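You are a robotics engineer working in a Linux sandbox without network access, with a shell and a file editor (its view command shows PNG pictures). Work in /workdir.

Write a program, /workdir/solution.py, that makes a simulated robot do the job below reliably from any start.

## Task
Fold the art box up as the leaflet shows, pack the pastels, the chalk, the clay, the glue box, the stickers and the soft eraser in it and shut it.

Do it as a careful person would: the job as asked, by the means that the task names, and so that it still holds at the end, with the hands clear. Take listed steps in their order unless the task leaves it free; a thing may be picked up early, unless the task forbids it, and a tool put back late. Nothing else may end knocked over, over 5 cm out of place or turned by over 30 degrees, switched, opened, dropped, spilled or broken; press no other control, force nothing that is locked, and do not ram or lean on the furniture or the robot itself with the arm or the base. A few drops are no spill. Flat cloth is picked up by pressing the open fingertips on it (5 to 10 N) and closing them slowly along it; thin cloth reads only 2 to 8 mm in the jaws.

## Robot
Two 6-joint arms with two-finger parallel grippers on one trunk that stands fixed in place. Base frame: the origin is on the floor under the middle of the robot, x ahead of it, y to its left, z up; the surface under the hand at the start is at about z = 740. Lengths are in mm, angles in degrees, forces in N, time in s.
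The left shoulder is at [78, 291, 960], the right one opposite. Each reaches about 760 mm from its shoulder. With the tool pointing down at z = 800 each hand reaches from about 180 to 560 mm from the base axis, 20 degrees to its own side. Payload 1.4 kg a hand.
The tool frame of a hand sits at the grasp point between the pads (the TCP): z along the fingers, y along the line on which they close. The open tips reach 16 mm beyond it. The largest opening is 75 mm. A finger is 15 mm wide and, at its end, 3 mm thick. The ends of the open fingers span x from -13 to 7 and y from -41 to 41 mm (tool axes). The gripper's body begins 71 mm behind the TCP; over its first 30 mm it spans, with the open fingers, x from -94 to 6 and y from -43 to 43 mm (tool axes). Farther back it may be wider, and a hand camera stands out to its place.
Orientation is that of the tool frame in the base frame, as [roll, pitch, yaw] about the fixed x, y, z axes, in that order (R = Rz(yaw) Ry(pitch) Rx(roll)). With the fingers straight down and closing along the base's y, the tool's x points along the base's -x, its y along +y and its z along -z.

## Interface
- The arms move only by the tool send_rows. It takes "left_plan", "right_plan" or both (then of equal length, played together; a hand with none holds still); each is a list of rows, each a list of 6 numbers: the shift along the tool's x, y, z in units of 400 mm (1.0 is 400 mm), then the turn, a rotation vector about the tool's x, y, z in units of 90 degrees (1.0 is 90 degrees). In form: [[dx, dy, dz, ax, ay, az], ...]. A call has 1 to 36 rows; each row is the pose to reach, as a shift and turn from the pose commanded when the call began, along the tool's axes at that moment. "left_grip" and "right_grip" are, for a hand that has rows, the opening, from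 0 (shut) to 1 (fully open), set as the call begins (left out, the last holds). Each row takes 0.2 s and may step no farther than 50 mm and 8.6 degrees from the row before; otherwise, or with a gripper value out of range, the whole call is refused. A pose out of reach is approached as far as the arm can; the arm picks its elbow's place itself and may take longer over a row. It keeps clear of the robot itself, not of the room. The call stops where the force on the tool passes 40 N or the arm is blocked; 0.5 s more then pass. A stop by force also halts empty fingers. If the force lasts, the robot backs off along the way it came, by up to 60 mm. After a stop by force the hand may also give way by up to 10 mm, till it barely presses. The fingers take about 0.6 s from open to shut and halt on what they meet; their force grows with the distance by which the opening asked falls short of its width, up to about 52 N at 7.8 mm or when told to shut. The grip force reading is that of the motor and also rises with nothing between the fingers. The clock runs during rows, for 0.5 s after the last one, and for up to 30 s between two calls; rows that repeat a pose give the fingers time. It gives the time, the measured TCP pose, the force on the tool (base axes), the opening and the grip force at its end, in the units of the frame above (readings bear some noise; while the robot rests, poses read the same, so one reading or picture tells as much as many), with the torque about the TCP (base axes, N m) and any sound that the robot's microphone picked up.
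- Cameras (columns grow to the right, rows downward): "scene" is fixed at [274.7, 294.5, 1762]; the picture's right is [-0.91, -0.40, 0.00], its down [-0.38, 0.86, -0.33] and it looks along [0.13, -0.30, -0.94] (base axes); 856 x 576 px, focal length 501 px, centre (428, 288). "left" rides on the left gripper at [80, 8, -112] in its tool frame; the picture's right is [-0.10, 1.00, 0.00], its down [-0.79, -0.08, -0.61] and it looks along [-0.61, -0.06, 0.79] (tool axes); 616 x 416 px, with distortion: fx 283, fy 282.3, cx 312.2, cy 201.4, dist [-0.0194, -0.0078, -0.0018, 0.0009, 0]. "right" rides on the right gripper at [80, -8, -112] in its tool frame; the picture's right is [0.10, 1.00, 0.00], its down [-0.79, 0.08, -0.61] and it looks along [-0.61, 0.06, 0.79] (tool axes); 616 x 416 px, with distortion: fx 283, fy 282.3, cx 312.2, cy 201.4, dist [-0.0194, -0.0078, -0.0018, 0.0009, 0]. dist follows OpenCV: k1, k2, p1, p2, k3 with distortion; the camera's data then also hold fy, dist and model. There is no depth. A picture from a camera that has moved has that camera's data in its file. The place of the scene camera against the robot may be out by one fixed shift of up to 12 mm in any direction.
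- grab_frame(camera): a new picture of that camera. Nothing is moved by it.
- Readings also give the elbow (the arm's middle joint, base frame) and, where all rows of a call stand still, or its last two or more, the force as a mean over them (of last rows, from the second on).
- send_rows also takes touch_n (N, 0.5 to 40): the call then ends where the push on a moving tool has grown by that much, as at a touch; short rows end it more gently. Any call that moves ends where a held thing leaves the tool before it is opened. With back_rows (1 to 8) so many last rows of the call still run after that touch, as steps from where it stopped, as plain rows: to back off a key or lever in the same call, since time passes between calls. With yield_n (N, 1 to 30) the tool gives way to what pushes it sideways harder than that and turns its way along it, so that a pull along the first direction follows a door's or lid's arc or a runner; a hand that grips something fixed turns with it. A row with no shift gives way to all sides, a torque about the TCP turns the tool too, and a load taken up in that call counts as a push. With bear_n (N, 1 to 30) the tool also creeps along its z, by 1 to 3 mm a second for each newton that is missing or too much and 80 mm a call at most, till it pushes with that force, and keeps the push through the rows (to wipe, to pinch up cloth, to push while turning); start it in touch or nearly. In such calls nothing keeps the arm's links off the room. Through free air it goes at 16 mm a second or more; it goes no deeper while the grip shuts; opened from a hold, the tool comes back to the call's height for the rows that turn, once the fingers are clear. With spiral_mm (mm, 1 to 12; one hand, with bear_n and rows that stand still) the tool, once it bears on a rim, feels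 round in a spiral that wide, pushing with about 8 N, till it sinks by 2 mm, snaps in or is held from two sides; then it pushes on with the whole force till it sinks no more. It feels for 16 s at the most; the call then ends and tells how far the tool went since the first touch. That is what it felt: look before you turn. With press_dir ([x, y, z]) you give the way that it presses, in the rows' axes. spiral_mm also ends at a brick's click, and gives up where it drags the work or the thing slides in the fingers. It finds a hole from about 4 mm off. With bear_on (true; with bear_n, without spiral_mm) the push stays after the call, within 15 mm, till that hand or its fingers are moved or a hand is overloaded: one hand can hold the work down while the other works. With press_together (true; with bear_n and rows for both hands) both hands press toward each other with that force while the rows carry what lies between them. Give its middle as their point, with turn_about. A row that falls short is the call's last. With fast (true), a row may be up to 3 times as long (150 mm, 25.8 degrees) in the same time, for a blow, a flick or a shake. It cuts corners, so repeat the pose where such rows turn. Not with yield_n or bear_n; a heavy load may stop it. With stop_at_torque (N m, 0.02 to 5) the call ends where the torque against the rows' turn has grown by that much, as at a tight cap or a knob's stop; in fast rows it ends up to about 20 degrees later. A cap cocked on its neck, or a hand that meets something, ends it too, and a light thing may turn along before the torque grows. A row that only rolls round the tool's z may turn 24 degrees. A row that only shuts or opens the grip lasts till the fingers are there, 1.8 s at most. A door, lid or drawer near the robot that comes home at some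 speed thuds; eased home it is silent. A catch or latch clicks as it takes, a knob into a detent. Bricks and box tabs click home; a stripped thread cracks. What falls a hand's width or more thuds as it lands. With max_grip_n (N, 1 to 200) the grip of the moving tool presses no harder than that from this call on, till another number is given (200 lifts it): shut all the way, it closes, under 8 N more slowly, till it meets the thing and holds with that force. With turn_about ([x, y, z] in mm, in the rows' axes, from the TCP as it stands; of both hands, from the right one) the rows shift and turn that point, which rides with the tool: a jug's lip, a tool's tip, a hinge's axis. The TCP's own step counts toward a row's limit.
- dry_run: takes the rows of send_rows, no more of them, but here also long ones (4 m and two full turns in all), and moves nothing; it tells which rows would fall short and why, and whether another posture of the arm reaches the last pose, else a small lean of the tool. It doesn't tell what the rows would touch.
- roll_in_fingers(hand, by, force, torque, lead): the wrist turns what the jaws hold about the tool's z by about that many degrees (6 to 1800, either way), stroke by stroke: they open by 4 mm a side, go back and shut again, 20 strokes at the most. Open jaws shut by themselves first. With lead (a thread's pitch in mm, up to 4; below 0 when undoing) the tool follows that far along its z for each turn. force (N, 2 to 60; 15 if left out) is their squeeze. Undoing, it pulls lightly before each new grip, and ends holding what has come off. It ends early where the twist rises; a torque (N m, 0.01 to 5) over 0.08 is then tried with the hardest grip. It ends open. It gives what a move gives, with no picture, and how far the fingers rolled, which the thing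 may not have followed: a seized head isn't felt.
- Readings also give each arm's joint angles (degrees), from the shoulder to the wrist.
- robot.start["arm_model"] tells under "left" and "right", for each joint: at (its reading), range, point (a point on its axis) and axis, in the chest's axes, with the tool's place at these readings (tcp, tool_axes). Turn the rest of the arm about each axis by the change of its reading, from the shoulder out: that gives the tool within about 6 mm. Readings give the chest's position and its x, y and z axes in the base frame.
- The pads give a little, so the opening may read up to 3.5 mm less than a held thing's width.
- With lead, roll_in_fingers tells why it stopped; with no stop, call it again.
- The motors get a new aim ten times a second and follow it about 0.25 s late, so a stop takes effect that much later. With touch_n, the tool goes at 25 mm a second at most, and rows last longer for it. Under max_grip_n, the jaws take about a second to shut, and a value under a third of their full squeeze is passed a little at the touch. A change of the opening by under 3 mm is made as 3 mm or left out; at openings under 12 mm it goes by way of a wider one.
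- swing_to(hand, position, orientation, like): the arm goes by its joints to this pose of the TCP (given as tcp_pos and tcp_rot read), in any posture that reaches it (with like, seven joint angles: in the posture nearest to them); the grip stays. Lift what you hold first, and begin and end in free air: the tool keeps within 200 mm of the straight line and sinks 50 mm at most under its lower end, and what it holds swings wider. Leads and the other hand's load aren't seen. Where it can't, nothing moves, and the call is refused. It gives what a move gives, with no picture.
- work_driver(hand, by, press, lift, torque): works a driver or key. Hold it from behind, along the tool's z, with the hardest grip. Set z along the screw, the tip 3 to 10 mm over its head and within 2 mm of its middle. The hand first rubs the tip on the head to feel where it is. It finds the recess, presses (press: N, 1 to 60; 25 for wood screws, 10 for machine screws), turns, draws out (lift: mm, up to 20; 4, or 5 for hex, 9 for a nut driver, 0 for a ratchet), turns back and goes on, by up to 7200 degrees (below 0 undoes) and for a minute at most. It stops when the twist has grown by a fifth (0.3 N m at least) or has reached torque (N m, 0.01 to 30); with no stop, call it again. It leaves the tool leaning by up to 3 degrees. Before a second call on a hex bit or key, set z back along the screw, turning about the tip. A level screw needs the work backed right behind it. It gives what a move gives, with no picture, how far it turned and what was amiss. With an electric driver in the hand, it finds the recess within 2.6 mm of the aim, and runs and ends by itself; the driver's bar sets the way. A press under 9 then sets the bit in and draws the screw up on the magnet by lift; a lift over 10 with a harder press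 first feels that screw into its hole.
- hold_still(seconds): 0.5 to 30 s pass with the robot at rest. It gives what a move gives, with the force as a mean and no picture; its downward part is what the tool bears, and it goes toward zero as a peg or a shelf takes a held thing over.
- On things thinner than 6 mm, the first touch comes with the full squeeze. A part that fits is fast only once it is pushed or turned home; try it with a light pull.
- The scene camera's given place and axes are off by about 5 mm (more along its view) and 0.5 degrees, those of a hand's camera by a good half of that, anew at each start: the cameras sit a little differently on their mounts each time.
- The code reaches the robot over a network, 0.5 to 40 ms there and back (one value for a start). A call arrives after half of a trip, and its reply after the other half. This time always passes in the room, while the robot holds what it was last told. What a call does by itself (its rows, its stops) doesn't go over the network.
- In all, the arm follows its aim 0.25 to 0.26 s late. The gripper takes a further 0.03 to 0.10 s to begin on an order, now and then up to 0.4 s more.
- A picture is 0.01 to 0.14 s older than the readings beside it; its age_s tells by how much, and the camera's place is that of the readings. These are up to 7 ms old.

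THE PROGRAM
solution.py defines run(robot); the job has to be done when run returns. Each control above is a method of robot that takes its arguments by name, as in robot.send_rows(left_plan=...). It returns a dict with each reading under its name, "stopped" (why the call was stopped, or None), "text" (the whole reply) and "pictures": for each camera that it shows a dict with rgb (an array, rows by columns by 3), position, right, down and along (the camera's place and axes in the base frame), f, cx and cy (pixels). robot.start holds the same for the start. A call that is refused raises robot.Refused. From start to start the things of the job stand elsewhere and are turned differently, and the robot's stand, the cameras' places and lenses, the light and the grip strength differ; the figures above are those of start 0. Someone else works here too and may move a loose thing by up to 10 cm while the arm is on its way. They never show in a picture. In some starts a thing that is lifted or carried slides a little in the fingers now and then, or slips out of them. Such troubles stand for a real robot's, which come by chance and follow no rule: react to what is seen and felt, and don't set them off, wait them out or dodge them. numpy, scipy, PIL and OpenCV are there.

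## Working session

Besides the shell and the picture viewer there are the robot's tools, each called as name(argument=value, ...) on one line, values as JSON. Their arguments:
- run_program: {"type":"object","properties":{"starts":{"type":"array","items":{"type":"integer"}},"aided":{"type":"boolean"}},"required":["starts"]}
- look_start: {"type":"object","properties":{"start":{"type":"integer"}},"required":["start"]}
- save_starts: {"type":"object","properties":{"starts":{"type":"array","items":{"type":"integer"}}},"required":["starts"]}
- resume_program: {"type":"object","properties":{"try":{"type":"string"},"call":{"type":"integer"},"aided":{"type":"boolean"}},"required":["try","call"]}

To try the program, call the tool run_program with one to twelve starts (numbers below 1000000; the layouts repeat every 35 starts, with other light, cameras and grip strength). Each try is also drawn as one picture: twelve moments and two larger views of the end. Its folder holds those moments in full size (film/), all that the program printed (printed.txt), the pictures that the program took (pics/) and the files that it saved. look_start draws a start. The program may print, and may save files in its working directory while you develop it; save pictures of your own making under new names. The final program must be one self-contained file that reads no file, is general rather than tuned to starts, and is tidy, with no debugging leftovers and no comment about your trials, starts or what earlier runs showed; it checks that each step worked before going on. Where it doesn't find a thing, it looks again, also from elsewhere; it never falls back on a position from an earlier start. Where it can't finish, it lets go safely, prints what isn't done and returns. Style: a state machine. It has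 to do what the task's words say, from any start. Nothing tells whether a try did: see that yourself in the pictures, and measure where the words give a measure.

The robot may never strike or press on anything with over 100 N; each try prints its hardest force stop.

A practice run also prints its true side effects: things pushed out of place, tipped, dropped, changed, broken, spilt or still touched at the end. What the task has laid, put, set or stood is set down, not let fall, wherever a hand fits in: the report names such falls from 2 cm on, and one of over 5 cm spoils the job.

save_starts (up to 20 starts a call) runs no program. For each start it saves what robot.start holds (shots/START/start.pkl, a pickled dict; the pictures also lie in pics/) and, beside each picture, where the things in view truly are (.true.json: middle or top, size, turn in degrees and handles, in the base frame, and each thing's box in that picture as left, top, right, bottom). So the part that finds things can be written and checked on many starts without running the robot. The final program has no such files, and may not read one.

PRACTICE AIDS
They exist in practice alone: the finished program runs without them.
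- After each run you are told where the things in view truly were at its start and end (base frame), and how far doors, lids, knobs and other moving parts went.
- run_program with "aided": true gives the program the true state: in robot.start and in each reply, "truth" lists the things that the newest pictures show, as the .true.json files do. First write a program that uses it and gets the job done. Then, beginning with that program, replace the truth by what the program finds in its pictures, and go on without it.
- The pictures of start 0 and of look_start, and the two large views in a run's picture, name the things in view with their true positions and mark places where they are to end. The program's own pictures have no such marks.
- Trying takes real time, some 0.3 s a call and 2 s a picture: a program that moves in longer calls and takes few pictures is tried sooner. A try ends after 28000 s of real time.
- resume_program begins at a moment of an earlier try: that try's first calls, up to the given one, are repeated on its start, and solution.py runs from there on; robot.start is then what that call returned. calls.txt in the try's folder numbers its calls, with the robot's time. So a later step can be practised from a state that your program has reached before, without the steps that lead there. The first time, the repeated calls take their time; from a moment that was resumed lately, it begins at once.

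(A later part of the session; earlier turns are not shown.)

```bash
cd /workdir; cat src/j_work.py
```

```text
# ---------------------------------------------------------------- working on the box

class Worker(Lookout):
    """Plans and does the single moves on the box."""
    hold = None  # the right hand's pose in the box's frame while it holds the front wall
    pressing = False  # whether the left hand holds the floor down

    def follow(self, arm, path, opening=None, **options):
        """Moves through steps that are given in the box's frame."""
        self.go({arm: steps(path, self.box.floor)}, {} if opening is None else {arm: opening}, **options)

    def follow_both(self, left_path, right_path, openings=(), **options):
        self.go({self.left: steps(left_path, self.box.floor), self.right: steps(right_path, self.box.floor)}, openings, **options)

    def approach(self, arm, path, opening):
        self.travel(arm, self.box.floor @ steps(path)[0].pose, opening)

    def lift_off(self, arm, height=60):
        self.go({arm: [up(arm.pose, 5), up(arm.pose, height)]})

    def hold_down(self, arm, path, opening):
        self.approach(arm, path, opening)
        self.follow(arm, path[1], wait=1)
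        self.follow(arm, path[2:], stride=5, wait=1)

    def hook(self, arm, path):
        self.approach(arm, path, HOOK_OPENING)
        self.follow(arm, path[1], wait=1)
        self.follow(arm, path[2:4], stride=5, wait=1)
        self.follow(arm, path[4:6], stride=5, wait=1)
        self.follow(arm, path[6:], stride=8, turn=5)

    def hold_floor(self):
        if not self.pressing:
            self.hold_down(self.left, FLOOR_PRESS, 60)
            self.pressing = True

    def hold_front(self):
        if self.hold is None:
            self.approach(self.right, up(FRONT_HOLD, 55), 28)
            self.follow(self.right, FRONT_HOLD, wait=1)
            self.grip(self.right, 0, max_grip_n=200)
            self.rep('front', self.right)
            if not 5 < self.right.opening < 14:
                raise Trouble('the front wall is not in the jaws')
            self.hold = FRONT_HOLD
        if self.pressing:
            self.lift_off(self.left, 70)
            self.pressing = False

    def release_front(self):
        if self.hold is not None:
            self.grip(self.right, 30)
            self.lift_off(self.right, 55)
            self.hold = None

    def room_for(self, box):
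        """The least room round a box."""
        rim = rim_of(box)[::4]
        return min([block.room(rim, 0).min() for block in (Block(pose(TRUNK.mean(0)), TRUNK[1] - TRUNK[0]), *self.blocks.values())])

    def places(self):
        """Where the box could be put, each place with its worth: the nearer, the better."""
        here = self.box.floor
        grid = itertools.product(range(345, 496, 25), range(-155, 96, 25), range(-38, 46, 8)) if self.hold is not None else ()
        places = [T for T in itertools.starmap(on_table, grid) if self.table.depth(T[:3, 3]) > 70]
        return [(0, here)] + [(-3 - gap(here, T) @ [0.02, 0.1], T) for T in places]

    def best_way(self, arm, ways, places=None):
        """The best of some ways to do a step: (worth, place for the box, way), or None."""
        partner, options, best = self.other(arm), [], None
        costs, spots = map(np.array, zip(*places or self.places()))

        @functools.cache
        def free(k):
            return k == 0 or min(self.room_for(self.box.but(blend(self.box.floor, spots[k], part))) for part in (1, 0.7, 0.35)) > 12

        for way in ways:
            if self.hold is not None and way.partner is None:
                way = way._replace(partner=[box.floor @ self.hold for box in way.states])
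            slack = arm.solve(spots[:, None] @ poses_of(way.path))[1].min(1)
            if way.partner:
                slack = np.minimum(slack, partner.solve(spots[:, None] @ np.array(way.partner))[1].min(1))
            options += [(way.worth + costs[k], min(slack[k], 12), k, way) for k in np.flatnonzero(slack > 2)]
        options = (option for option in sorted(options, key=lambda option: -option[0] - option[1]) if free(option[2]))
        for worth, margin, k, way in itertools.islice(options, 1500):
            least = max(2, best[0] - worth) if best else 2
            if best and margin <= least:
                break
            postures = arm.solve(spots[k] @ poses_of(way.path))[0]
            others = partner.solve(spots[k] @ np.array(way.partner))[0] if way.partner else [None] * len(postures)
            for box, q, opening, other in list(zip(way.states, postures, way.openings, others))[::-1]:
                box = box.but(spots[k] @ box.floor)
                margin = min(margin, self.room(arm, q, opening, box, other, PANELS))
                if other is not None and margin > least:
                    margin = min(margin, self.room(partner, other, 20, touching=PANELS, skip=[*PANELS, 'partner']))
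                if self.hold is not None and margin > least:
                    margin = min(margin, self.room_for(box))
                if margin <= least:
                    break
            else:
                best = worth + margin, spots[k], way
        return best

    def choose(self, arm, ways):
        """Chooses one of some ways to do a step and a place for the box, and takes the box there."""
        best = self.best_way(arm, ways)
        if best is None:
            raise Trouble(f'the {arm.name} hand cannot reach its work')
        worth, place, way = best
        self.log('plan', round(worth), *[(place[:2, 3].round(), round(yaw_of(place)))] * int(gap(place, self.box.floor).max() > 0.1))
        if gap(place, self.box.floor).max() > 0.1:
            self.present(place)
        return way

    def present(self, place):
        """Slides the box to a place by its front wall, its back raised off the table."""
        lift = 12 if self.box.angles['back'] < 15 else 3
        self.travel(self.left, pose([330, 380, 960], FRONT_GRIP))
        self.go({self.right: [floor @ self.hold for floor in (tilted(self.box.floor, lift), tilted(place, lift), place)]},
                turn=5, wait=1)
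        self.box = self.box.but(place)
        self.look(back=(-5, 60))

    def fold(self, arm, panel, ways, dwell=0):
        """Grips a panel, takes the box through the states of one of the ways, and lets go.

        A crease that is folded right over is held there for dwell rows, so that it springs back less.
        """
        way = self.choose(arm, ways)
        grip = inv(way.states[1][panel]) @ way.path[1].pose
        states = [box.but(self.box.floor @ box.floor) for box in way.states[1:-1]]
        if gap(states[0].floor, self.box.floor)[1] > 5:
            self.go({self.right: states[0].floor @ self.hold}, turn=4, wait=1)
            self.box = self.box.but(states[0].floor)
            self.look(IN_HAND, back=(-20, 10))

        def both(states):
            paths = {arm: [box[panel] @ grip for box in states]}
            return paths if self.hold is None else {**paths, self.right: [box.floor @ self.hold for box in states]}

        entry = self.box[panel] @ grip
        self.travel(arm, entry @ pose([0, 0, -FOLD_ENTRY]), FOLD_OPENING)
        self.go({arm: entry}, wait=1)
        self.go(both(states[:1]), {arm: 0}, wait=3, max_grip_n=200)
        self.rep('grip', arm)
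        self.go(both(states[1:13]), wait=1 + dwell * (states[12].angles[panel] > 140))
        self.rep('bent', arm)
        self.go(both(states[13:]), wait=1)
        self.box = states[-1]
        self.grip(arm, 12, 2)
        self.grip(arm, 25, 1)
        self.go({arm: arm.goal @ pose([0, 0, -FOLD_ENTRY])})

    def sweep(self, arm, way):
        self.approach(arm, way.path, way.openings[0])
        self.follow(arm, way.path[1], wait=1)
        for opening, stage in itertools.groupby(zip(way.openings[2:], way.path[2:]), key=lambda pair: pair[0]):
            self.follow(arm, [step for _, step in stage], opening, stride=10, wait=0 if opening else 2, max_grip_n=200)
            self.rep(f'swept {opening}', arm)


# ---------------------------------------------------------------- moving things

GRIP_FORCE, OVER_WALLS = 12, 62
Load = namedtuple('Load', 'name pose size')  # what a hand carries, with its pose in the tool frame


class Mover(Worker):
    """Picks things up and sets them down."""

    def plan_move(self, name, targets, block=None):
        """The best arm, grasp and target (worth, pose) for moving a thing; None if there is none."""
        block, best = block or self.blocks[name], (-np.inf, None)
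        choices, (worths, goals) = grasps(block.size), map(np.array, zip(*targets))
        for arm in (self.left, self.right):
            def margins(poses, openings, height):
                return np.min([self.margin(arm, up(poses, h), openings, touching=['floor'], skip=[name, 'partner'])
                               for h in (0, height / 2, height)] + [np.full(len(poses), 8)], 0)

            picks = margins(block.pose @ np.array([g.pose for g in choices]), [min(g.width + 26, 75) for g in choices], 40)
            for grasp, margin in sorted(zip(choices, picks), key=lambda pair: -pair[0].worth - pair[1]):
                if margin > 2 and grasp.worth + margin + worths.max() + 8 > best[0]:
                    puts = margins(goals @ grasp.held, grasp.width + 8, OVER_WALLS)
                    scores = np.where(puts > 0, grasp.worth + margin + worths + puts, -np.inf)
                    best = max(best, (scores.max(), (arm, grasp, goals[scores.argmax()])), key=lambda pair: pair[0])
        return best[1]

    def plan_rake(self, name, targets):
        """The best way (arm, where the thing ends, path, opening) to draw a thing to where it can be picked up."""
        block, options = self.blocks[name], []
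        others = [other for key, other in self.blocks.items() if key != name] + [self.box]
        outline = app(block.pose, np.array(list(itertools.product(np.linspace(-0.5, 0.5, 5), (-0.5, 0, 0.5), [0]))) * block.size)
        crowding = min(other.room(outline, 0).min() for other in others)
        for arm, (shift, path, opening) in itertools.product((self.left, self.right), rakes(block.size)):
            shift, path = block.pose[:3, :3] @ shift, block.pose @ path
            swept = np.vstack([outline + part * shift for part in np.linspace(0.15, 1, 7)])
            room = min([other.room(swept, 0).min() for other in others] + [self.table.depth(swept).min() - 10])
            if room > min(8, crowding):
                margin = self.margin(arm, path, opening, touching=['floor'], skip=[name, 'partner']).min()
                end = Block(pose(shift) @ block.pose, block.size)
                gain = np.linalg.norm(block.pose[:2, 3] - arm.kin.base[:2]) - np.linalg.norm(end.pose[:2, 3] - arm.kin.base[:2])
                if margin > 2:
                    options.append((min(margin, 10) + min(room, 30) / 3 + gain / 20, gain, (arm, end, path, opening)))
        options.sort(key=lambda option: -option[0])
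        plans = itertools.chain((plan for _, _, plan in options if self.plan_move(name, targets, plan[1])),
                                (plan for _, gain, plan in options if gain > 25))
        return next(plans, None)

    def hover(self, arm, T, opening):
        """Goes to where the hand's camera sees what lies at a grasp, and takes pictures."""
        poses = np.array([T @ pose([0, 0, -back]) for back in range(120, 39, -20)])
        self.travel(arm, poses[np.argmax(np.minimum(self.margin(arm, poses, opening), 8))], opening)
        return [self.see(arm.camera), self.see(self.scene)]

    def settle(self, arm, T):
        """Goes to a pose close by and takes out what the arm's friction leaves it short by."""
        self.go({arm: T}, stride=10, wait=1)
        miss = (T[:3, 3] - arm.pose[:3, 3]) * [1, 1, 0]
        if np.linalg.norm(miss) > 1.5:
            self.go({arm: pose(miss) @ T}, wait=1)

    def still_there(self, arm, name, T):
        """Looks at a thing from over a pose, and tells whether it lies as it was thought to."""
        before = self.blocks[name]
        self.rest(self.other(arm))
        self.find_again(name, self.hover(arm, T, 75))
        block = self.blocks[name] = self.blocks[name].aligned(before)
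        self.log('  pick', name, arm.side, gap(block.pose, before.pose))
        return block.size == before.size and (gap(block.pose, before.pose) < [8, 8]).all()

    def rake(self, name, arm, end, path, opening):
        before = self.blocks[name]
        if self.still_there(arm, name, path[1]):
            path = pose(self.blocks[name].pose[:3, 3] - before.pose[:3, 3]) @ path
            self.travel(arm, path[0], opening)
            self.settle(arm, path[1])
            self.rep('behind ' + name, arm)
            self.go({arm: list(path[2:])}, stride=10)
            self.blocks[name] = end

    def grasp(self, name, arm, grasp):
        """Tries to pick a thing up, and tells whether it is in the hand."""
        if not self.still_there(arm, name, self.blocks[name].pose @ grasp.pose):
            return False
        T = self.blocks[name].pose @ grasp.pose
        self.travel(arm, up(T, 32), min(grasp.width + 26, 75))
        self.settle(arm, T)
        self.rep('at ' + name, arm)
        if arm.pose[2, 3] < T[2, 3] + 7:
            self.grip(arm, 0, 6, max_grip_n=GRIP_FORCE)
        if abs(arm.opening - grasp.width + 1.5) < 5:
            arm.load = Load(name, inv(grasp.held), self.blocks.pop(name).size)
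        else:
            self.grip(arm, min(grasp.width + 26, 75))
        self.go({arm: [up(T, 15), up(T, 40)]}, stride=10)
        self.rep('lifted', arm)
        return arm.load is not None

    def pick(self, name, targets):
        """Picks a thing up, after drawing it nearer if need be. Gives the arm, the grasp and the target, or None."""
        for _ in range(7):
            plan = self.plan_move(name, targets)
            if plan is None:
                plan = self.plan_rake(name, targets)
                if plan is None:
                    return None
                self.log('rake', name, self.blocks[name].pose[:2, 3].round(), plan[1].pose[:2, 3].round())
                self.rake(name, *plan)
            elif self.grasp(name, *plan[:2]):
                return plan
        raise Trouble(f'the {name} does not come into the hand')

    def move_thing(self, name, targets):
        """Takes a thing to one of the targets and looks where it lies; False if there is no way to."""
        plan = self.pick(name, targets)
        if plan is None:
            return False
        arm, grasp, target = plan
        T, size = target @ grasp.held, arm.load.size
        self.travel(arm, up(T, OVER_WALLS))
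        self.settle(arm, up(T, 12))
        self.go({arm: Step(pose((T[:3, 3] - arm.pose[:3, 3]) * [0.5, 0.5, 0]) @ T, (0, 0, -2))}, stride=4, wait=1)
        self.rep('put', arm)
        self.grip(arm, grasp.width + 8)
        arm.load, self.blocks[name] = None, Block(target, size)
        self.go({arm: [up(T, 20), up(T, OVER_WALLS)]}, stride=12)
        self.find_again(name, self.hover(arm, T, 75), target[2, 3] - size[2] / 2 - TABLE)
        self.log('  put', name, gap(self.blocks[name].aligned(Block(target, size)).pose, target))
        return True

    def free_spots(self, name, boxes):
        """The best places (worth, pose) on the table for a thing, clear of the other things and of the box in these states."""
        block = self.blocks[name]
        radius = np.hypot(*block.size[:2]) / 2
        spots = np.array(list(itertools.product(range(250, 541, 20), range(-500, 521, 20), [TABLE + block.size[2] / 2])))
        room = np.min([other.room(spots, radius + 25 * (key == 'table')) for key, other in self.blocks.items() if key != name]
                      + [box.room(spots, radius + 10) for box in boxes] + [self.table.depth(spots) - radius + 20], 0)
        worth = np.minimum(room, 40) / 4 - np.linalg.norm(spots - block.pose[:3, 3], axis=1) / 60
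        return [(worth[k], pose(spots[k], Rz(yaw))) for k in np.argsort(-worth)[:40] if room[k] > 20 for yaw in range(0, 360, 90)]

    def park(self, name, boxes):
        spots = self.free_spots(name, boxes)
        if not spots or not self.move_thing(name, spots):
            raise Trouble(f'the {name} cannot be moved to a better place')

    def let_go(self, arm):
        """Frees a hand after trouble: what it carries is set down where it is, and it backs away."""
        load, arm.load = arm.load, None
        if load is not None:
            T = arm.pose @ load.pose
            self.blocks[load.name] = Block(pose([*T[:2, 3], TABLE + load.size[2] / 2], Rz(yaw_of(T))), load.size)
            if arm.opening > 20 and 'left the tool' not in str(self.reply['stopped']):
                with contextlib.suppress(Trouble):
                    self.go({arm: up(arm.pose, self.blocks[load.name].pose[2, 3] - T[2, 3])}, touch_n=6)
        with contextlib.suppress(Trouble):
            self.go({arm: arm.pose}, {arm: min(arm.opening + 20, 75)}, wait=3, max_grip_n=200)
            if arm.pose[2, 3] < TABLE + 130:
                ways = np.array([up(arm.pose @ pose([0, 0, -back]), 60 - back) for back in (60, 40, 20, 0)])
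                self.go({arm: ways[np.argmax(np.minimum(self.margin(arm, ways, arm.opening, touching=()), 10))]}, stride=12)
        return load
```

```bash
cd /workdir; cat src/i_survey.py src/k_job.py
```

```text
# ---------------------------------------------------------------- looking round

# where the left hand stands to look round (x, y, heading, pitch); the right one stands opposite, but not as far out
STATIONS = ((330, 230, -55, 5), (350, 300, -5, 15), (340, 310, 40, 5), (260, 470, 15, 0), (320, 310, -10, -15))
MORE_STATIONS = ((430, 330, 25, 10), (440, 200, -20, 5), (280, 320, 70, -10), (400, 330, -40, -10))


class Lookout(Body):
    """Finds the box, the things and the table, and keeps track of them."""
    table = None

    def rest(self, arm):
        """Takes an arm out of the way, to its own side."""
        if gap(arm.goal, REST[arm.side]).max() > 1:
            self.travel(arm, REST[arm.side])

    def look_round(self, stations):
        """Pictures of the whole table, from both hands and from the scene camera."""
        views = []
        for x, y, heading, pitch in stations:
            for arm in (self.left, self.right):
                out, turn = (y, heading) if arm.name == 'left' or y < 400 else (330, 0)
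                station = pose([x, -out * arm.kin.sign, 965], hand_down(-turn * arm.kin.sign, pitch))
                if self.margin(arm, [station], 75)[0] > 0:
                    with contextlib.suppress(NoWay):
                        self.travel(arm, station, 75)
            views += [self.see(self.left.camera), self.see(self.right.camera)]
            views += [self.see(self.scene)] if abs(heading) > 5 else []
        return views

    def look_at_blank(self, arm, count=5):
        """Pictures of the blank's corners from postures that differ as much as they can."""
        random = np.random.default_rng(0)
        corners = [app(self.box.floor, [x, y, 0]) for x in (-110, 110) for y in (-120, 120)]
        poses = np.array([tip_at(corners[k % 4], hand_down(*random.uniform([-100, -30, -30], [100, 30, 30])),
                                 (-20, 0, random.uniform(130, 220))) for k in range(600)])
        poses = poses[self.margin(arm, poses, 75, touching=()) > 20]
        postures, chosen = arm.solve(poses)[0], []
        spacing = np.linalg.norm(postures - postures.mean(0), axis=1)
        for _ in range(min(count, len(poses))):
            chosen.append(spacing.argmax())
            spacing = np.linalg.norm(postures[:, None] - postures[chosen], axis=-1).min(1)
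        views = []
        while chosen:
            chosen.sort(key=lambda k: -np.linalg.norm(postures[k] - arm.q))
            self.travel(arm, poses[chosen.pop()])
            views.append(self.see(arm.camera))
        self.rest(arm)
        return views

    def look(self, doubt=ON_TABLE, earlier=(), **ranges):
        """Brings the box up to date from all three cameras, and gives the share of its edges that were seen."""
        if doubt is not IN_HAND:
            self.box = self.box.but(on_table(*self.box.floor[:2, 3], yaw_of(self.box.floor)))
        self.views = [self.see(camera) for camera in (self.scene, self.left.camera, self.right.camera)] + list(earlier)
        self.box = track(self.box, self.views, ranges, doubt).box
        found, count = support(self.box, self.views)
        return found / max(count, 1)

    def vantage(self, arm, ranges, shun):
        """A pose, unlike those in shun, from which the hand's camera sees these panels wherever they are in their ranges."""
        states = [self.box] + [self.box.but(**{name: ends[k] for name, ends in ranges.items()}) for k in (0, 1)]
        middle = np.mean([box.corners(name).mean(0) for box in states for name in ranges], 0)
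        random = np.random.default_rng(len(shun))
        poses = np.array([tip_at(middle, hand_down(*random.uniform([-130, -25, -25], [130, 30, 25])),
                                 random.uniform([-20, -40, 90], [30, 40, 210])) for _ in range(300)])
        poses = poses[self.margin(arm, poses, 75, touching=()) > 15][:60]
        partner, view = self.other(arm), copy.copy(arm.camera.latest)
        centres, radii = partner.kin.balls(partner.q, partner.opening)

        def worth(T):
            view.pose, shares = T @ arm.camera.seat, []
            for box in states:
                edges = visible_edges(box, view, np.isin(NAMES, list(ranges)))
                rays, balls = edges.points - view.pose[:3, 3], centres - view.pose[:3, 3]
                along = np.clip(rays @ balls.T / (rays ** 2).sum(1, keepdims=True), 0, 1)
                clear = (np.linalg.norm(along[..., None] * rays[:, None] - balls, axis=-1) > radii + 12).all(1)
                shares += [np.sqrt((clear & (edges.panel == NAMES.index(name))).sum() / (RIM_PANEL == NAMES.index(name)).sum())
                           for name in ranges]
            alike = sum(np.exp(-np.linalg.norm(view.pose[:3, 3] - other.pose[:3, 3]) / 80) for other in shun)
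            return np.mean(shares) + min(shares) - alike - gap(T, arm.pose) @ [0.0005, 0.002]

        return max(poses, key=worth, default=arm.pose)

    def inspect(self, arm, doubt=ON_TABLE, **ranges):
        """Measures some creases with the help of a free hand, from one place after another till they are seen well."""
        earlier, expected = [], self.box.angles
        for _ in range(3):
            self.box = self.box.but(**expected)
            self.travel(arm, self.vantage(arm, ranges, earlier), 75)
            self.look(doubt, earlier, **ranges)
            earlier.append(arm.camera.latest)
            evidence = [support(self.box, self.views, np.isin(NAMES, name)) for name in ranges]
            self.log('  evidence', np.round(evidence).tolist())
            if all(found > max(0.5 * count, 8) for found, count in evidence):
                return

    def find_again(self, name, views, level=0):
        """Brings a thing up to date: from these pictures if it is near where it was, else by looking all round."""
        near = np.linalg.norm(GRID - self.blocks[name].pose[:2, 3], axis=-1) < 150 if name in self.blocks else False
        block = find_thing(name, views, near, level)
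        for stations in (STATIONS, MORE_STATIONS):
            if block is None:
                views = views + self.look_round(stations)
                block = find_thing(name, views)
        if block is None:
            raise Trouble(f'the {name} is not to be seen')
        self.blocks[name] = block

    def survey(self):
        for arm in (self.left, self.right):
            self.anchor(arm)
        views = self.look_round(STATIONS)
        self.record(views)
        blank = find_blank(views)
        if blank is None:
            views += self.look_round(MORE_STATIONS)
            blank = find_blank(views)
        if blank is None:
            raise Trouble('the flat box is not to be seen')
        if blank.floor[1, 1] < 0 and self.mirror == 1:
            self.reset(-1)
            return 'survey'
        self.box, self.blocks['table'] = blank, Table(views, blank, [])
        views += self.look_at_blank(self.right) + self.look_at_blank(self.left)
        self.box = calibrate(blank, views, 2)[0]
        self.record(views)
        for stations in ((), MORE_STATIONS):
            if any(name not in self.blocks for name in THINGS):
                views += self.look_round(stations)
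                found = {name: find_thing(name, views, ~footprint(self.box)) for name in THINGS}
                self.blocks.update({name: block for name, block in found.items() if block})
        self.table = self.blocks['table'] = Table(views, self.box, [self.blocks[name] for name in THINGS if name in self.blocks])
        self.record(views)
        return 'plan_work'


# ---------------------------------------------------------------- the job

Plan = namedtuple('Plan', 'carrier press grip place along')

# what each thing is to lie on, and where that is in the box (x, y, yaw)
PACKING = {'pastels': (-35, 30, 0), 'chalk': 'pastels', 'clay': (-35, -35, 0), 'glue box': (49, 0, 90),
           'stickers': 'glue box', 'soft eraser': 'clay'}


class Job(Mover):
    """The job as a state machine: each state is a method that gives the name of the next."""
    first = "survey"

    def work_places(self, along):
        """The places for making the tray, with the front wall hooked there: (worth, place, things in the way, along)."""
        table, choices = self.table, tray_ways(along)
        places = np.array([on_table(*p) for p in itertools.product(range(370, 491, 15), range(-236, 101, 16), range(-50, 1, 5))])
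        slack = self.left.solve(places @ FLOOR_PRESS[0].pose)[1] + 2
        for ways in choices:
            places, slack = places[slack > 2], slack[slack > 2]
            slack = np.minimum(slack, np.max([self.right.solve(places[:, None] @ poses_of(way.path))[1].min(1) for way in ways], 0))
        hand = self.right.kin.hand(HOOK_OPENING)
        swept = np.vstack([np.c_[app(T, hand[:, :3]), hand[:, 3]] for ways in choices[:4] for T in poses_of(ways[0].path)])
        low, rim = swept[swept[:, 2] - swept[:, 3] < 30], rim_of(placed(self.box))[::3]
        for place, worth in zip(places[slack > 2], np.minimum(slack[slack > 2], 7)):
            dragged = np.vstack([app(blend(self.box.floor, place, part), rim) for part in (0.25, 0.5, 0.75, 1)])
            room = min(table.room(dragged[-len(rim):], -10).min(),
                       table.depth(app(place, [(-10, -87, 0), (-10, 87, 0), (along - 20, -215, 0)])).min())
            overhang = max(-table.depth(app(place, [(-101, -87, 0), (-101, 87, 0)])).min(), 0)
            rooms = {name: min(self.blocks[name].room(dragged, 0).min(), self.blocks[name].room(app(place, low[:, :3]), low[:, 3]).min() + 8)
                     for name in THINGS}
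            crowded = [name for name in rooms if rooms[name] < 14]
            if room > 12:
                room = min([room, 30] + [rooms[name] for name in rooms if name not in crowded])
                worth += room / 6 - overhang / 10 - along / 30 - gap(place, self.box.floor) @ [0.005, 0.02] - 6 * len(crowded)
                yield worth, place, crowded, along

    def plan_work(self):
        """Chooses which hand takes the blank up and where the tray is to be made, and clears that place."""
        hooks = [(self.best_way(self.other(arm), far_press_ways(arm.kin.sign)), arm) for arm in (self.left, self.right)]
        hooks = sorted([(*found, arm) for found, arm in hooks if found], key=lambda hook: -hook[0])
        places = sorted((option for along in FRONT_HOOKS for option in self.work_places(along)), key=lambda option: -option[0])
        for (worth, place, crowded, along), (_, _, way, arm) in itertools.product(places[:120], hooks):
            grip = pinch(24, 80 * arm.kin.sign - app(way.path[-1].pose, TIP)[1], 28 * arm.kin.sign, arm.kin.sign)
            cleared = copy.copy(self)
            cleared.blocks = {name: block for name, block in self.blocks.items() if name not in crowded}
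            if (cleared.margin(arm, carry_path(grip, self.box.floor, place), 20, skip=[*PANELS, 'partner']).min() > 3
                    and all(cleared.best_way(self.right, ways, [(0, place)]) for ways in tray_ways(along)[::-1])):
                self.plan = Plan(arm, way.path, grip, place, along)
                self.log('work', round(worth, 1), place[:2, 3], round(yaw_of(place)), crowded, along, arm.side, [round(h[0]) for h in hooks])
                for name in crowded:
                    swept = [blend(self.box.floor, place, part) for part in np.linspace(0, 1, 5)] + [place @ pose([0, -70, 0])]
                    self.park(name, [self.box.but(floor) for floor in swept])
                for arm in (self.left, self.right):
                    self.rest(arm)
                return 'hook_side'
        raise Trouble(f'there is no room to fold the box {len(hooks)} {len(places)}')

    def hook_side(self):
        arm, holder = self.plan.carrier, self.other(self.plan.carrier)
        self.look()
        self.hold_down(holder, self.plan.press, 0)
        self.hook(arm, side_hook_path(-app(self.plan.grip, TIP)[1], arm.kin.sign))
        self.go({arm: arm.pose @ pose([0, 18 * arm.kin.sign, 0])}, {arm: 0}, stride=5, wait=4, max_grip_n=200)
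        self.rep('side', arm)
        if arm.opening < 1:
            raise Trouble('the near side is not in the jaws')
        grip = inv(self.box.floor) @ arm.pose
        self.follow(arm, [turned_up(grip, turn) for turn in (7, 14, 21, 27)], wait=1)
        self.follow(arm, [turned_up(grip, turn) for turn in (21, 14, 9)])
        self.lift_off(holder, 30)
        self.box = self.box.but(self.box.floor @ about_far(30), far=22, near=25)
        self.rest(holder)
        self.box = self.box.but(self.box.floor @ about_far(-30))
        return 'carry_blank'

    def carry_blank(self):
        arm, path = self.plan.carrier, carry_path(self.plan.grip, self.box.floor, self.plan.place @ pose([-9, 0, 0]))
        self.go({arm: path[0]})
        self.go({arm: path[1:6]}, turn=5, wait=1)
        self.go({arm: path[6:9]}, wait=1)
        self.go({arm: path[9:-1]}, wait=1)
        self.grip(arm, 30, 4)
        self.box = self.box.but(self.plan.place, near=60, far=18)
        self.go({arm: path[-1]})
        self.approach(self.left, FLOOR_PRESS, 60)
        self.inspect(self.right, 2.5 * ON_TABLE, near=(30, 90), far=(0, 40))
        return 'raise_sides'

    def raise_sides(self):
        self.hold_floor()
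        side = next((side for side in ('far', 'near') if self.box.angles[side] < 80), None)
        if side is None:
            return 'front_ears'
        way, back = side_push_paths(self.box, side)
        self.approach(self.right, way, 40)
        self.follow(self.right, way[1], wait=1)
        self.follow(self.right, way[2:], stride=8, wait=2)
        self.follow(self.right, back, stride=8)
        self.box = self.box.but(**{side: 89, side + '_front_ear': -38, side + '_back_ear': -38})
        self.inspect(self.right, **{side: (20, 110), side + '_front_ear': (-60, 10)})
        return 'raise_sides'

    def front_ears(self):
        self.hold_floor()
        ear = next((ear for ear in ('far_front_ear', 'near_front_ear') if self.box.angles[ear] < 72), None)
        if ear is None:
            return 'raise_front'
        self.fold(self.right, ear, ear_ways(self.box, ear))
        self.inspect(self.right, **{ear: (-40, 120)})
        return 'front_ears'

    def raise_front(self):
        self.hold_floor()
        path = front_hook_path(self.plan.along)
        self.hook(self.right, path)
        self.follow(self.right, [pose(shift) @ path[-1].pose for shift in ([0, -25, 0], [0, -50, 40])], stride=10)
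        self.box = self.box.but(front=44)
        self.inspect(self.right, front=(0, 80))
        return 'roll_front' if self.box.angles['front'] > 25 else 'raise_front'

    def roll_front(self):
        self.hold_floor()
        right, paths = self.right, roll_paths(self.box)
        self.approach(right, paths[0][0], 60)
        self.follow(right, paths[0][0][1])
        self.follow(right, paths[0][0][2:], stride=10)
        for path, opening in paths[1:]:
            self.follow(right, path, opening, stride=8)
        return 'lock_front'

    def lock_front(self):
        """Squeezes the inner wall upright, so that its tabs find their slots, and presses them home."""
        right, self.heard = self.right, ''
        self.follow(right, [clamp_step(29, -13, 3, -78), clamp_step(29, -5, 3, -81)], 0, turn=2, wait=2, max_grip_n=200)
        self.follow(right, clamp_step(29), 0, turn=3, wait=4, max_grip_n=6)
        self.follow(right, clamp_step(36, 0, 14), stride=6, wait=1)
        self.rep('slid', right)
        y = app(inv(self.box.floor) @ right.pose, TIP)[1] + 1
        self.follow(right, [clamp_step(30, y=y - 1), clamp_step(-12, y=y)], 16, wait=1, max_grip_n=200)
        self.follow(right, clamp_step(-10, y=y), 0, wait=3)
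        self.follow(right, [clamp_step(-2, 0, force, y) for force in (4, 25)], stride=8, wait=2)
        self.rep('pressed', right)
        self.follow(right, [clamp_step(-2, y=y), clamp_step(-50, y=y)])
        self.box = self.box.but(front=90, top=85, inner=95, near=90, far=90, near_front_ear=90, far_front_ear=90)
        if 'click' not in self.heard:
            raise Trouble('the tabs have not clicked home')
        return 'back_ears'

    def back_ears(self):
        self.hold_front()
        ear = next((ear for ear in ('near_back_ear', 'far_back_ear') if self.box.angles[ear] < 75), None)
        if ear is None:
            return 'raise_lid'
        self.sweep(self.left, self.choose(self.left, sweep_ways(self.box, ear)))
        self.box = self.box.but(**{ear: 92})
        self.inspect(self.left, **{ear: (-40, 120)})
        return 'back_ears'

    def raise_lid(self):
        self.hold_front()
        box = placed(self.box).but(back=0)
        courses = [(-abs(flap) / 10, course(box.but(tilted(box.floor, 14), back=-3), dict(back=92, flap=flap), dict(back=30, flap=0), box.floor))
                   for flap in (0, -10, 10)]
        self.fold(self.left, 'flap', [fold_way('flap', grip, *c) for grip in FLAP_GRIPS for c in courses])
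        self.inspect(self.left, back=(0, 60))
        return 'fold_wings' if self.box.angles['back'] > 15 else 'raise_lid'

    def fold_wings(self):
        self.hold_front()
        wing = next((wing for wing in ('near_wing', 'far_wing') if self.box.angles[wing] < 81), None)
        if wing is None:
            return 'fold_flap'
        box, way = placed(self.box), 1 if wing == 'far_wing' else -1
        grips = [pinch(36, 48 * way, slant * way, camera) for slant in (45, 60, 80) for camera in (1, -1)]
        courses = [(end / 10 - 6 * (end < 157) - abs(last - 40) / 10,
                    course(box, {'back': last, 'flap': -12 * (end > 150), wing: end}, {'back': 30, 'flap': 0, wing: let_go_at(end)}))
                   for last in (25, 47, 70) for end in ((157, 110, 90) if box.angles[wing] < 40 else (157, 152))]
        self.fold(self.left, wing, [fold_way(wing, grip, *c) for grip in grips for c in courses], dwell=30)
        self.inspect(self.left, back=(5, 60), **{wing: (0, 110)})
        return 'fold_wings'

    def fold_flap(self):
        self.hold_front()
        courses = [((end - 150) / 3 + last / 10, course(placed(self.box), dict(back=last, flap=end), dict(back=30, flap=let_go_at(end))))
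                   for end in (150, 140, 130, 120) for last in (10, 20, 35)]
        self.fold(self.left, 'flap', [fold_way('flap', grip, *c) for grip in FLAP_GRIPS for c in courses])
        self.inspect(self.left, back=(5, 60), flap=(0, 110))
        return 'pack' if self.box.angles['flap'] > 55 else 'fold_flap'

    def slots(self, name):
        """The places (worth, pose) in the box for a thing."""
        slot, height = PACKING[name], self.blocks[name].size[2] / 2
        if slot in self.blocks:
            base = self.blocks[slot].pose @ pose([0, 0, self.blocks[slot].size[2] / 2])
        else:
            base = self.box.floor @ pose([*slot[:2], CARD / 2], Rz(slot[2]))
        return [(0, base @ pose([0, 0, height], Rz(yaw))) for yaw in range(0, 360, 90 if name == 'stickers' else 180)]

    def packed(self, name):
        corners = app(inv(self.box.floor), self.blocks[name].corners())
        return (np.abs(corners) < [96, 80, 49]).all()

    def pack(self):
        self.release_front()
        self.look()
        names = [name for name in PACKING if not self.packed(name)]
        if not names:
            return 'lower_lid'
        for name in names:
            if PACKING[name] not in names and self.move_thing(name, self.slots(name)):
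                return 'pack'
        self.park(names[0], [self.box])
        return 'pack'

    def lower_lid(self):
        """Pushes the lid over till its wings are in the box and its flap lies on the right hand's inner finger."""
        left, right, raised = self.left, self.right, 2 + len(LID_RAISING)
        self.rest(left)
        self.hold_front()
        self.closing = path = self.choose(left, closing_ways(self.box)).path
        self.approach(left, path, 0)
        self.follow(left, path[1], wait=1)
        self.follow(left, path[2:raised], stride=12, wait=20)
        self.grip(right, HORN_OPENING)
        self.hold, horn = None, horn_step(HORN_LEANS[0], 8, 1.5, 5)
        self.follow(right, [clamp_step(12), horn_step(HORN_LEANS[0], 6), horn], stride=8, wait=1)
        self.follow_both(path[raised:raised + len(LID_LOWERING)], horn, stride=8, wait=1)
        self.box = self.box.but(back=90, lid=62)
        self.look(back=(60, 92), lid=(20, 95))
        if self.box.angles['lid'] < 54:
            raise Trouble('the lid does not come down')
        return 'tuck_flap'

    def tuck_flap(self):
        """Stands the shoehorn up, so that the flap slides down it into the box as the lid is pushed on."""
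        self.follow(self.right, [horn_step(lean) for lean in HORN_LEANS], turn=4, wait=1)
        self.follow(self.left, self.closing[-1 - len(LID_TUCKING):-1], stride=5, wait=2)
        self.box = self.box.but(lid=82, flap=100)
        self.look(lid=(45, 95))
        self.rep('tucked', self.left)
        if self.box.angles['lid'] < 74:
            raise Trouble('the flap does not go in')
        return 'press_lid'

    def press_lid(self):
        """Draws the shoehorn out and presses the lid home."""
        left, (far, steep) = self.left, HORN_LEANS
        T, out = inv(self.box.floor) @ left.pose, horn_step(far).pose
        home = up(T, 55 - app(T, TIP)[2])
        self.follow_both(Step(up(T, -8), (0, 0, -7)), [horn_step((far + steep) / 2), out, out @ pose([0, 0, -35])],
                         {self.right: HORN_OPENING + 5}, stride=8, turn=6)
        self.rep('out', left)
        self.follow(left, Step(home, (0, 0, -9)), stride=6, wait=25)
        self.rep('pressed', left)
        self.box = self.box.but(lid=90, flap=90)
        self.look(lid=(45, 95))
        self.follow(left, [home, up(home, 15)], stride=3)
        self.lift_off(left)
        for arm in (self.right, self.left):
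            self.rest(arm)
        self.look(lid=(45, 95))
        return None

    def recover(self):
        """Frees the hands after trouble and looks how things stand."""
        self.hold, self.pressing = None, False
        for arm in (self.left, self.right):
            load = self.let_go(arm)
            if load is not None:
                self.find_again(load.name, [self.see(arm.camera), self.see(self.scene)])
```

```bash
cd /workdir; cat src/d_view.py src/e_track.py
```

```text
# ---------------------------------------------------------------- pictures

# A hue is (log red / green, log blue / green). All but the wood's own are taken relative to the table's wood.
WOOD_HUE, CARD_HUE = np.array([0.21, -0.34]), np.array([-0.2, 0.29])


def twist(v):
    """The motion of a small shift and a turn in degrees."""
    return pose(v[:3], rotv(np.radians(v[3:])))


def untwist(T):
    return np.r_[T[:3, 3], np.degrees(logr(T[:3, :3]))]


def sample(image, pixels):
    """An image's values at a grid of places between its pixels."""
    return cv2.remap(image, pixels.astype(np.float32), None, cv2.INTER_LINEAR, borderMode=cv2.BORDER_CONSTANT)


def reflected(picture):
    """A picture and its camera's data as they would be in the mirrored room."""
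    flip, rgb = np.array([1, -1, 1]), picture['rgb'][:, ::-1]
    return {**picture, 'rgb': rgb, 'cx': rgb.shape[1] - 1 - picture['cx'], 'position': picture['position'] * flip,
            'along': picture['along'] * flip, 'right': -picture['right'] * flip,
            'dist': picture.get('dist', np.zeros(5)) * [1, 1, 1, -1, 1]}


class Camera:
    """A camera, what its given place is off by, and the hue that wood has in its pictures."""

    def __init__(self, name, arm=None):
        self.name, self.arm, self.mount, self.wood = name, arm, np.zeros(6), None
        self.seat = self.latest = None  # its pose in the tool frame, and its latest view
        self.wobble = np.repeat([1.5, 0.35] if arm else [0.7, 0.05], 3)  # how far off a single picture may be


class View:
    """A picture, the pose that it was taken from, and which of its pixels are not hidden by the robot."""

    def __init__(self, camera, picture, balls):
        self.camera, self.q = camera, camera.arm and camera.arm.q
        self.given = pose(picture['position'], aim(picture['along'], picture['right']))
        self.focal = np.array([picture['f'], picture.get('fy', picture['f'])])
        self.centre, self.distortion = np.array([picture['cx'], picture['cy']]), picture.get('dist', np.zeros(5))
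        self.pose = self.expected()
        if camera.arm:
            camera.seat = inv(camera.arm.kin.forward(self.q)) @ self.pose
        camera.latest = self
        rgb = np.ascontiguousarray(picture['rgb'], np.float32)
        self.blue = cv2.GaussianBlur(rgb[..., 2], (0, 0), 0.7)
        red, light, blue = cv2.split(np.log(cv2.GaussianBlur(rgb, (0, 0), 1) + 4))
        hue = cv2.merge([red - light, blue - light])
        self.free = self.clear_of(*balls, light)
        if camera.wood is None:
            camera.wood, hues = WOOD_HUE, hue[::3, ::3][self.free[::3, ::3] > 0]
            for radius in (0.15, 0.12, 0.1, 0.08, 0.06):
                near = hues[np.linalg.norm(hues - camera.wood, axis=1) < radius]
                camera.wood = np.median(near, 0) if len(near) else camera.wood
        self.hue = (hue - camera.wood).astype(np.float16)
        self.card, wood = self.like(CARD_HUE, 0.3), self.like((0, 0), 0.15)
        light -= np.median(np.r_[light[::4, ::4][wood[::4, ::4] > 0.9], 4.8])
        self.blank = (self.card * np.clip(light / 0.15 + 1, 0, 1) - wood).astype(np.float16)  # 1 on lit card, -1 on wood

    def expected(self, mount=None, kin=None):
        """The camera's pose by the calibration."""
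        arm, T = self.camera.arm, self.given @ twist(self.camera.mount if mount is None else mount)
        return T if arm is None else (kin or arm.kin).forward(self.q) @ inv(arm.plain.forward(self.q)) @ T

    def like(self, hue, reach):
        """For each pixel 1 if it has this hue, falling to 0 at reach from it."""
        return np.clip(1.5 - 1.5 * cv2.magnitude(*cv2.split(self.hue - np.float32(hue))) / reach, 0, 1)

    def project(self, points):
        """The pixels of points; far outside the picture for what is behind the camera."""
        x, y, z = np.moveaxis(app(inv(self.pose), points), -1, 0)
        x, y = np.where(z > 20, x / np.maximum(z, 20), 9), y / np.maximum(z, 20)
        k1, k2, p1, p2, k3 = self.distortion
        r = np.minimum(x * x + y * y, 3)
        gain = 1 + r * (k1 + r * (k2 + r * k3))
        bent = x * gain + 2 * p1 * x * y + p2 * (r + 2 * x * x), y * gain + p1 * (r + 2 * y * y) + 2 * p2 * x * y
        return np.stack(bent, -1) * self.focal + self.centre

    def clear_of(self, centres, radii, light):
        """1 for the pixels that show neither these balls, nor the dark parts next to them, nor the trunk."""
        hidden = np.zeros(self.blue.shape, np.uint8)
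        hulls = self.project(centres[:, None] + np.where(radii > 30, 1.3 * radii, radii)[:, None, None] * SPHERE)
        for hull in hulls[app(inv(self.pose), centres)[:, 2] - radii > 20]:
            cv2.fillConvexPoly(hidden, cv2.convexHull(hull.astype(np.int32)), 1)
        if self.camera.arm:
            dark = light < np.median(light[hidden > 0]) + 0.45
            hidden |= cv2.morphologyEx(cv2.dilate(hidden, np.ones((61, 61))) & dark, cv2.MORPH_OPEN, np.ones((5, 5)))
        slab = self.project(np.array(list(itertools.product(*TRUNK.T))))
        if np.abs(slab).max() < 2000:
            cv2.fillConvexPoly(hidden, cv2.convexHull(slab.astype(np.int32)), 1)
        hidden = cv2.morphologyEx(hidden, cv2.MORPH_CLOSE, np.ones((13, 13)))
        return cv2.erode(1 - hidden, np.ones((7, 7)), borderValue=0).astype(np.float32)

    def steps_across(self, pixels, normals, radius, outline=False):
        """How strong an edge of card there is at each whole pixel within radius along each normal.

        With outline, only edges count that have something else than card beyond them.
        """
        line = pixels[:, None] + np.arange(-radius - 4, radius + 5)[:, None] * normals[:, None]
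        along = normals[:, None, ::-1] * [1.5, -1.5]
        blue = (sample(self.blue, line - along) + sample(self.blue, line) + sample(self.blue, line + along)) / 3
        card, free = sample(self.card, line), sample(self.free, line)
        drop = (blue[:, 2:-4] - blue[:, 4:-2]) / (np.maximum(blue[:, :-6], blue[:, 6:]) + 10)
        if outline:
            drop = np.maximum(drop, 0) * np.clip(1.3 - card[:, 6:], 0, 1)
        return np.maximum(drop, -0.7 * drop) * card[:, :-6] * free[:, :-6] * free[:, 6:]


SPHERE = unit([p for p in itertools.product((-1, 0, 1), repeat=3) if any(p)])


# ---------------------------------------------------------------- fitting the box to pictures

NAMES = list(PANELS)


def lineage(name):
    """A panel and those that it hangs on."""
    return [name] + (lineage(PANELS[name].parent) if PANELS[name].parent else [])


def rim_points():
    """Points round each panel: its number, their place and outward way, and the panel whose crease they lie on."""
    flat, rows = Box(np.eye(4)), []
    for number, (name, panel) in enumerate(PANELS.items()):
        for a, b in zip(panel.outline, np.roll(panel.outline, -1, 0)):
            length = np.linalg.norm(b - a)
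            count, outward = int(length / 5.5), unit(b - a)[::-1] * [1, -1]
            for part in (np.arange(count) + 0.5) / max(count, 1):
                place = a + (b - a) * (2 + part * (length - 4)) / length
                beyond, crease = app(flat[name], [*place + 0.5 * outward, 0]), 0
                for other, neighbour in PANELS.items():
                    joined = neighbour.parent == name or panel.parent == other
                    if joined and outside(neighbour.outline, app(inv(flat[other]), beyond)) < 0:
                        crease = max(number, NAMES.index(other))
                if name != 'inner' or outward[0] < 0.9 or not 36 < abs(place[1]) < 78:  # the tabs are left out
                    rows.append((number, *place, 0, *outward, 0, crease))
    rows = np.array(rows)
    return rows[:, 0].astype(int), rows[:, 1:4], rows[:, 4:7], rows[:, 7].astype(int)


def half_planes(outline):
    outward = unit(np.roll(outline, -1, 0) - outline)[:, ::-1] * [1, -1]
    return np.resize(np.c_[outward, (outward * outline).sum(1)], (6, 3))


RIM_PANEL, RIM_PLACE, RIM_OUTWARD, RIM_CREASE = rim_points()
HALF_PLANES = np.array([half_planes(panel.outline) for panel in PANELS.values()])
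CARRIES = {name: np.array([name in lineage(other) for other in NAMES]) for name in NAMES}
Edges = namedtuple('Edges', 'panel points pixels normals')


def rim_of(box, beyond=0):
    """The rim points of all panels, moved outward by beyond."""
    frames = np.array([box[name] for name in NAMES])[RIM_PANEL]
    return np.einsum('nij,nj->ni', frames[:, :3, :3], RIM_PLACE + beyond * RIM_OUTWARD) + frames[:, :3, 3]


def visible_edges(box, view, panels=CARRIES['floor']):
    """The points on the rims of these panels that the picture should show as edges."""
    frames, eye = np.array([box[name] for name in NAMES]), view.pose[:3, 3]
    folded = np.array([True] + [abs(box.angles[name]) > 25 for name in NAMES[1:]])
    eyes = np.einsum('kij,ki->kj', frames[:, :3, :3], eye - frames[:, :3, 3])
    chosen = folded[RIM_CREASE] & panels[RIM_PANEL]
    panel = RIM_PANEL[chosen]
    R, face = frames[panel, :3, :3], np.sign(eyes[panel, 2:]) * [0, 0, CARD / 2]
    points = np.einsum('nij,nj->ni', R, RIM_PLACE[chosen] + face) + frames[panel, :3, 3]
    outward = np.einsum('nij,nj->ni', R, RIM_OUTWARD[chosen])
    pixels = view.project(points)
    along = view.project(points + np.cross(outward, R[:, :, 2])) - pixels
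    normals = unit(along[:, ::-1] * [1, -1] + 1e-9)
    normals *= np.sign((normals * (view.project(points + outward) - pixels)).sum(1, keepdims=True))
    seen = sample(view.free, np.r_[pixels, [[-9, -9]]][None])[0, :-1] > 0.5
    seen &= np.abs(eyes[panel, 2]) > 0.08 * np.linalg.norm(points - eye, axis=1)
    panel, points, pixels, normals = panel[seen], points[seen], pixels[seen], normals[seen]
    local = (points - frames[:, None, :3, 3]) @ frames[:, :3, :3]
    behind = local[..., 2] * np.sign(eyes[:, 2:]) < -0.5
    part = np.where(behind, local[..., 2], 0) / np.where(behind, local[..., 2] - eyes[:, 2:], 1)
    crossing = local[..., :2] + part[..., None] * (eyes[:, None, :2] - local[..., :2])
    covered = (crossing @ np.swapaxes(HALF_PLANES[..., :2], 1, 2) - HALF_PLANES[:, None, :, 2]).max(-1) < 1.5
    seen = ~(behind & covered).any(0)
    return Edges(panel[seen], points[seen], pixels[seen], normals[seen])


def support(box, views, panels=CARRIES['floor'], radius=2):
    """How many points of these panels' rims lie on edges in the pictures, and how many should."""
    found = count = 0
    for view in views:
        edges = visible_edges(box, view, panels)
        if len(edges.panel):
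            strength = view.steps_across(edges.pixels, edges.normals, radius).max(1)
            found, count = found + (strength ** 2 / (strength ** 2 + 0.06 ** 2)).sum(), count + len(strength)
    return found, count


def match(view, edges, radius, outline=False):
    """How far along its normal each point is from the likeliest edge, and how sure that edge is."""
    strength = view.steps_across(edges.pixels, edges.normals, radius, outline)
    before, here, after = strength[:, :-2], strength[:, 1:-1], strength[:, 2:]
    sure = here ** 2 / (here ** 2 + 0.08 ** 2) * (here >= before) * (here > after)
    best = np.argmax(sure * np.exp(-0.7 * (np.arange(-radius, radius + 1) / radius) ** 2), 1)
    before, here, after, sure = (a[np.arange(len(best)), best] for a in (before, here, after, sure))
    return best - radius + 0.5 * (before - after) / np.minimum(before - 2 * here + after, -1e-6) * (sure > 0), sure


def rates(view, edges, T):
    """How fast each point moves along its normal as it is shifted along and turned about the axes of T."""
    shifts = np.stack([((view.project(edges.points + 0.1 * axis) - edges.pixels) * edges.normals).sum(1) / 0.1
                       for axis in T[:3, :3].T], 1)
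    return np.c_[shifts, np.radians(np.cross(app(inv(T), edges.points), shifts))]


Fit = namedtuple('Fit', 'box spread information')


def refine(box, views, spread, radii, wobble=None, panels=CARRIES['floor'], outline=False):
    """Moves the box, its creases and the views till the edges agree.

    spread gives how far off the floor (six values) and each crease may be, and the fit tells what is left of that.
    """
    creases = [name for name in spread if name != 'floor']
    first = 6 + len(creases)
    sigmas = np.r_[spread.get('floor', np.full(6, 1e-3)), [spread[name] for name in creases],
                   np.ravel([view.camera.wobble if wobble is None else wobble for view in views])]
    prior, moved, information = np.diag(1 / sigmas ** 2), np.zeros(len(sigmas)), 0
    for radius in radii:
        slopes, errors, weights = [np.zeros((0, len(sigmas)))], [[]], [[]]
        for k, view in enumerate(views):
            edges = visible_edges(box, view, panels)
            if len(edges.panel):
                slope = np.zeros((len(edges.panel), len(sigmas)))
                slope[:, :6] = rates(view, edges, box.floor)
                for j, name in enumerate(creases):
                    slope[:, 6 + j] = -rates(view, edges, box[name])[:, 4] * CARRIES[name][edges.panel]
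                slope[:, first + 6 * k:first + 6 * k + 6] = -rates(view, edges, view.pose)
                error, sure = match(view, edges, radius, outline)
                slopes, errors, weights = slopes + [slope], errors + [error], weights + [sure]
        slope, error, weight = np.vstack(slopes), np.concatenate(errors), np.concatenate(weights)
        step = np.zeros(len(sigmas))
        for scale in np.geomspace(radius, max(radius / 5, 0.7), 6):
            trust = weight / (1 + ((error - slope @ step) / scale) ** 2) ** 1.5 / (2 + scale ** 2)
            information = slope.T @ (slope * trust[:, None])
            step = np.linalg.solve(information + prior, slope.T @ (trust * error) - prior @ moved)
        moved += step
        box = box.but(box.floor @ twist(step[:6]), **{name: box.angles[name] + step[6 + j] for j, name in enumerate(creases)})
        for view, shift in zip(views, step[first:].reshape(-1, 6)):
            view.pose = view.pose @ twist(shift)
    left = np.sqrt(np.diag(np.linalg.inv(information + prior)))
    return Fit(box, {'floor': left[:6], **dict(zip(creases, left[6:]))}, information)


def seek(box, views, crease, low, high):
    """The box with a crease at the angle between low and high that the pictures bear out best."""
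    def score(angle):
        found, count = support(box.but(**{crease: angle}), views, CARRIES[crease], radius=4)
        return found - 0.55 * count - 0.1 * abs(angle - box.angles[crease])

    return box.but(**{crease: max(np.arange(low, high + 1, 2 if crease in ('back', 'lid') else 4.0), key=score)})


ON_TABLE, IN_HAND = np.array([5, 5, 0.3, 0.2, 0.2, 2]), np.array([4, 4, 3, 3, 1.5, 2])


def track(box, views, ranges, doubt):
    """Fits the box to new pictures. The creases in ranges may be anywhere in them, and the floor is off by doubt."""
    known = ~np.any([CARRIES[name] for name in ranges] + [np.zeros(len(NAMES), bool)], 0)
    box = refine(box, views, {'floor': doubt}, (14, 10, 7, 5, 3), panels=known).box
    for name in ranges:
        box = seek(box, views, name, *ranges[name])
    spread = {name: 6 if name in ranges else 1.5 for name in NAMES[1:] if name in ranges or box.angles[name]}
    return refine(box, views, {'floor': doubt / 2, **spread}, (6, 4, 3, 2))


def swivel(box, view, most):
    """The turn of a view's camera that best puts card within the flat blank's outline and wood beyond it, and its score."""
    inner, outer = rim_of(box, -10), rim_of(box, 10)
    rim = np.flatnonzero(box.room(outer, 0) > 4)[::2]
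    angles = np.array(list(itertools.product(np.linspace(-most, most, 13), repeat=3)))
    turns = Rotation.from_rotvec(angles, degrees=True).as_matrix()
    evidence = cv2.GaussianBlur(view.blank * view.free, (0, 0), 2)
    inner, outer = (sample(evidence, view.project(app(view.pose, app(inv(view.pose), points[rim]) @ turns)))
                    for points in (inner, outer))
    scores = (np.minimum(inner, -outer) + np.minimum(inner, 0)).sum(1) - 3 * ((angles / most) ** 2).sum(1)
    return pose(R=turns[scores.argmax()]), scores.max()


HAND_MOUNT_DOUBT, SCENE_MOUNT_DOUBT = np.repeat([2, 0.3], 3), np.repeat([8, 0.5], 3)
ARM_DOUBT = np.array([0.7, 0.6, 0.6, 3.5, 2.5, 3, 2, 3.5, 2, 0.3, 0.4])


def calibrate(box, views, doubt):
    """Fits the arms' errors, the cameras' mounts and the flat blank's place to pictures of the blank.

    doubt is how many degrees off the views may be.
    """
    sightings = []
    for view in views:
        view.pose = view.expected()
        view.pose = view.pose @ swivel(box, view, doubt)[0]
        fit = refine(box, [view], {}, (20, 14, 9, 6, 4, 2, 2), np.repeat([20, 3], 3), outline=True)
        found, count = support(box, [view], radius=1)
        if found > max(25, 0.65 * count):
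            spread = np.linalg.inv(fit.information[6:, 6:] + 1e-4 * np.eye(6)) + np.diag(view.camera.wobble ** 2) / 2
            sightings.append((view, inv(box.floor) @ view.pose, np.linalg.cholesky(np.linalg.inv(spread)).T))
    cameras = list(dict.fromkeys(view.camera for view in views))
    sigmas = np.ravel([np.r_[HAND_MOUNT_DOUBT if camera.arm else SCENE_MOUNT_DOUBT, ARM_DOUBT] for camera in cameras])

    def unpack(x):
        return {camera: (row[:6], camera.arm and Kinematics(camera.arm.side, row[6:]))
                for camera, row in zip(cameras, x[3:].reshape(len(cameras), -1))}

    def misses(x):
        floor, values = on_table(*x[:3]), unpack(x)
        rows = [root @ untwist(inv(floor @ seen) @ view.expected(*values[view.camera])) for view, seen, root in sightings]
        return np.concatenate([row / (1 + row @ row / 30) ** 0.35 for row in rows] + [x[3:] / sigmas, (x[:3] - start[:3]) / 50])

    start = np.r_[box.floor[:2, 3], yaw_of(box.floor),
                  np.ravel([np.r_[camera.mount, camera.arm.kin.errors if camera.arm else 0 * ARM_DOUBT] for camera in cameras])]
    x = optimize.least_squares(misses, start, max_nfev=12).x
    for camera, (camera.mount, kin) in unpack(x).items():
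        if camera.arm:
            camera.arm.kin = kin
    for view in views:
        view.pose = view.expected()
    return box.but(on_table(*x[:3])), [view for view, _, _ in sightings]
```

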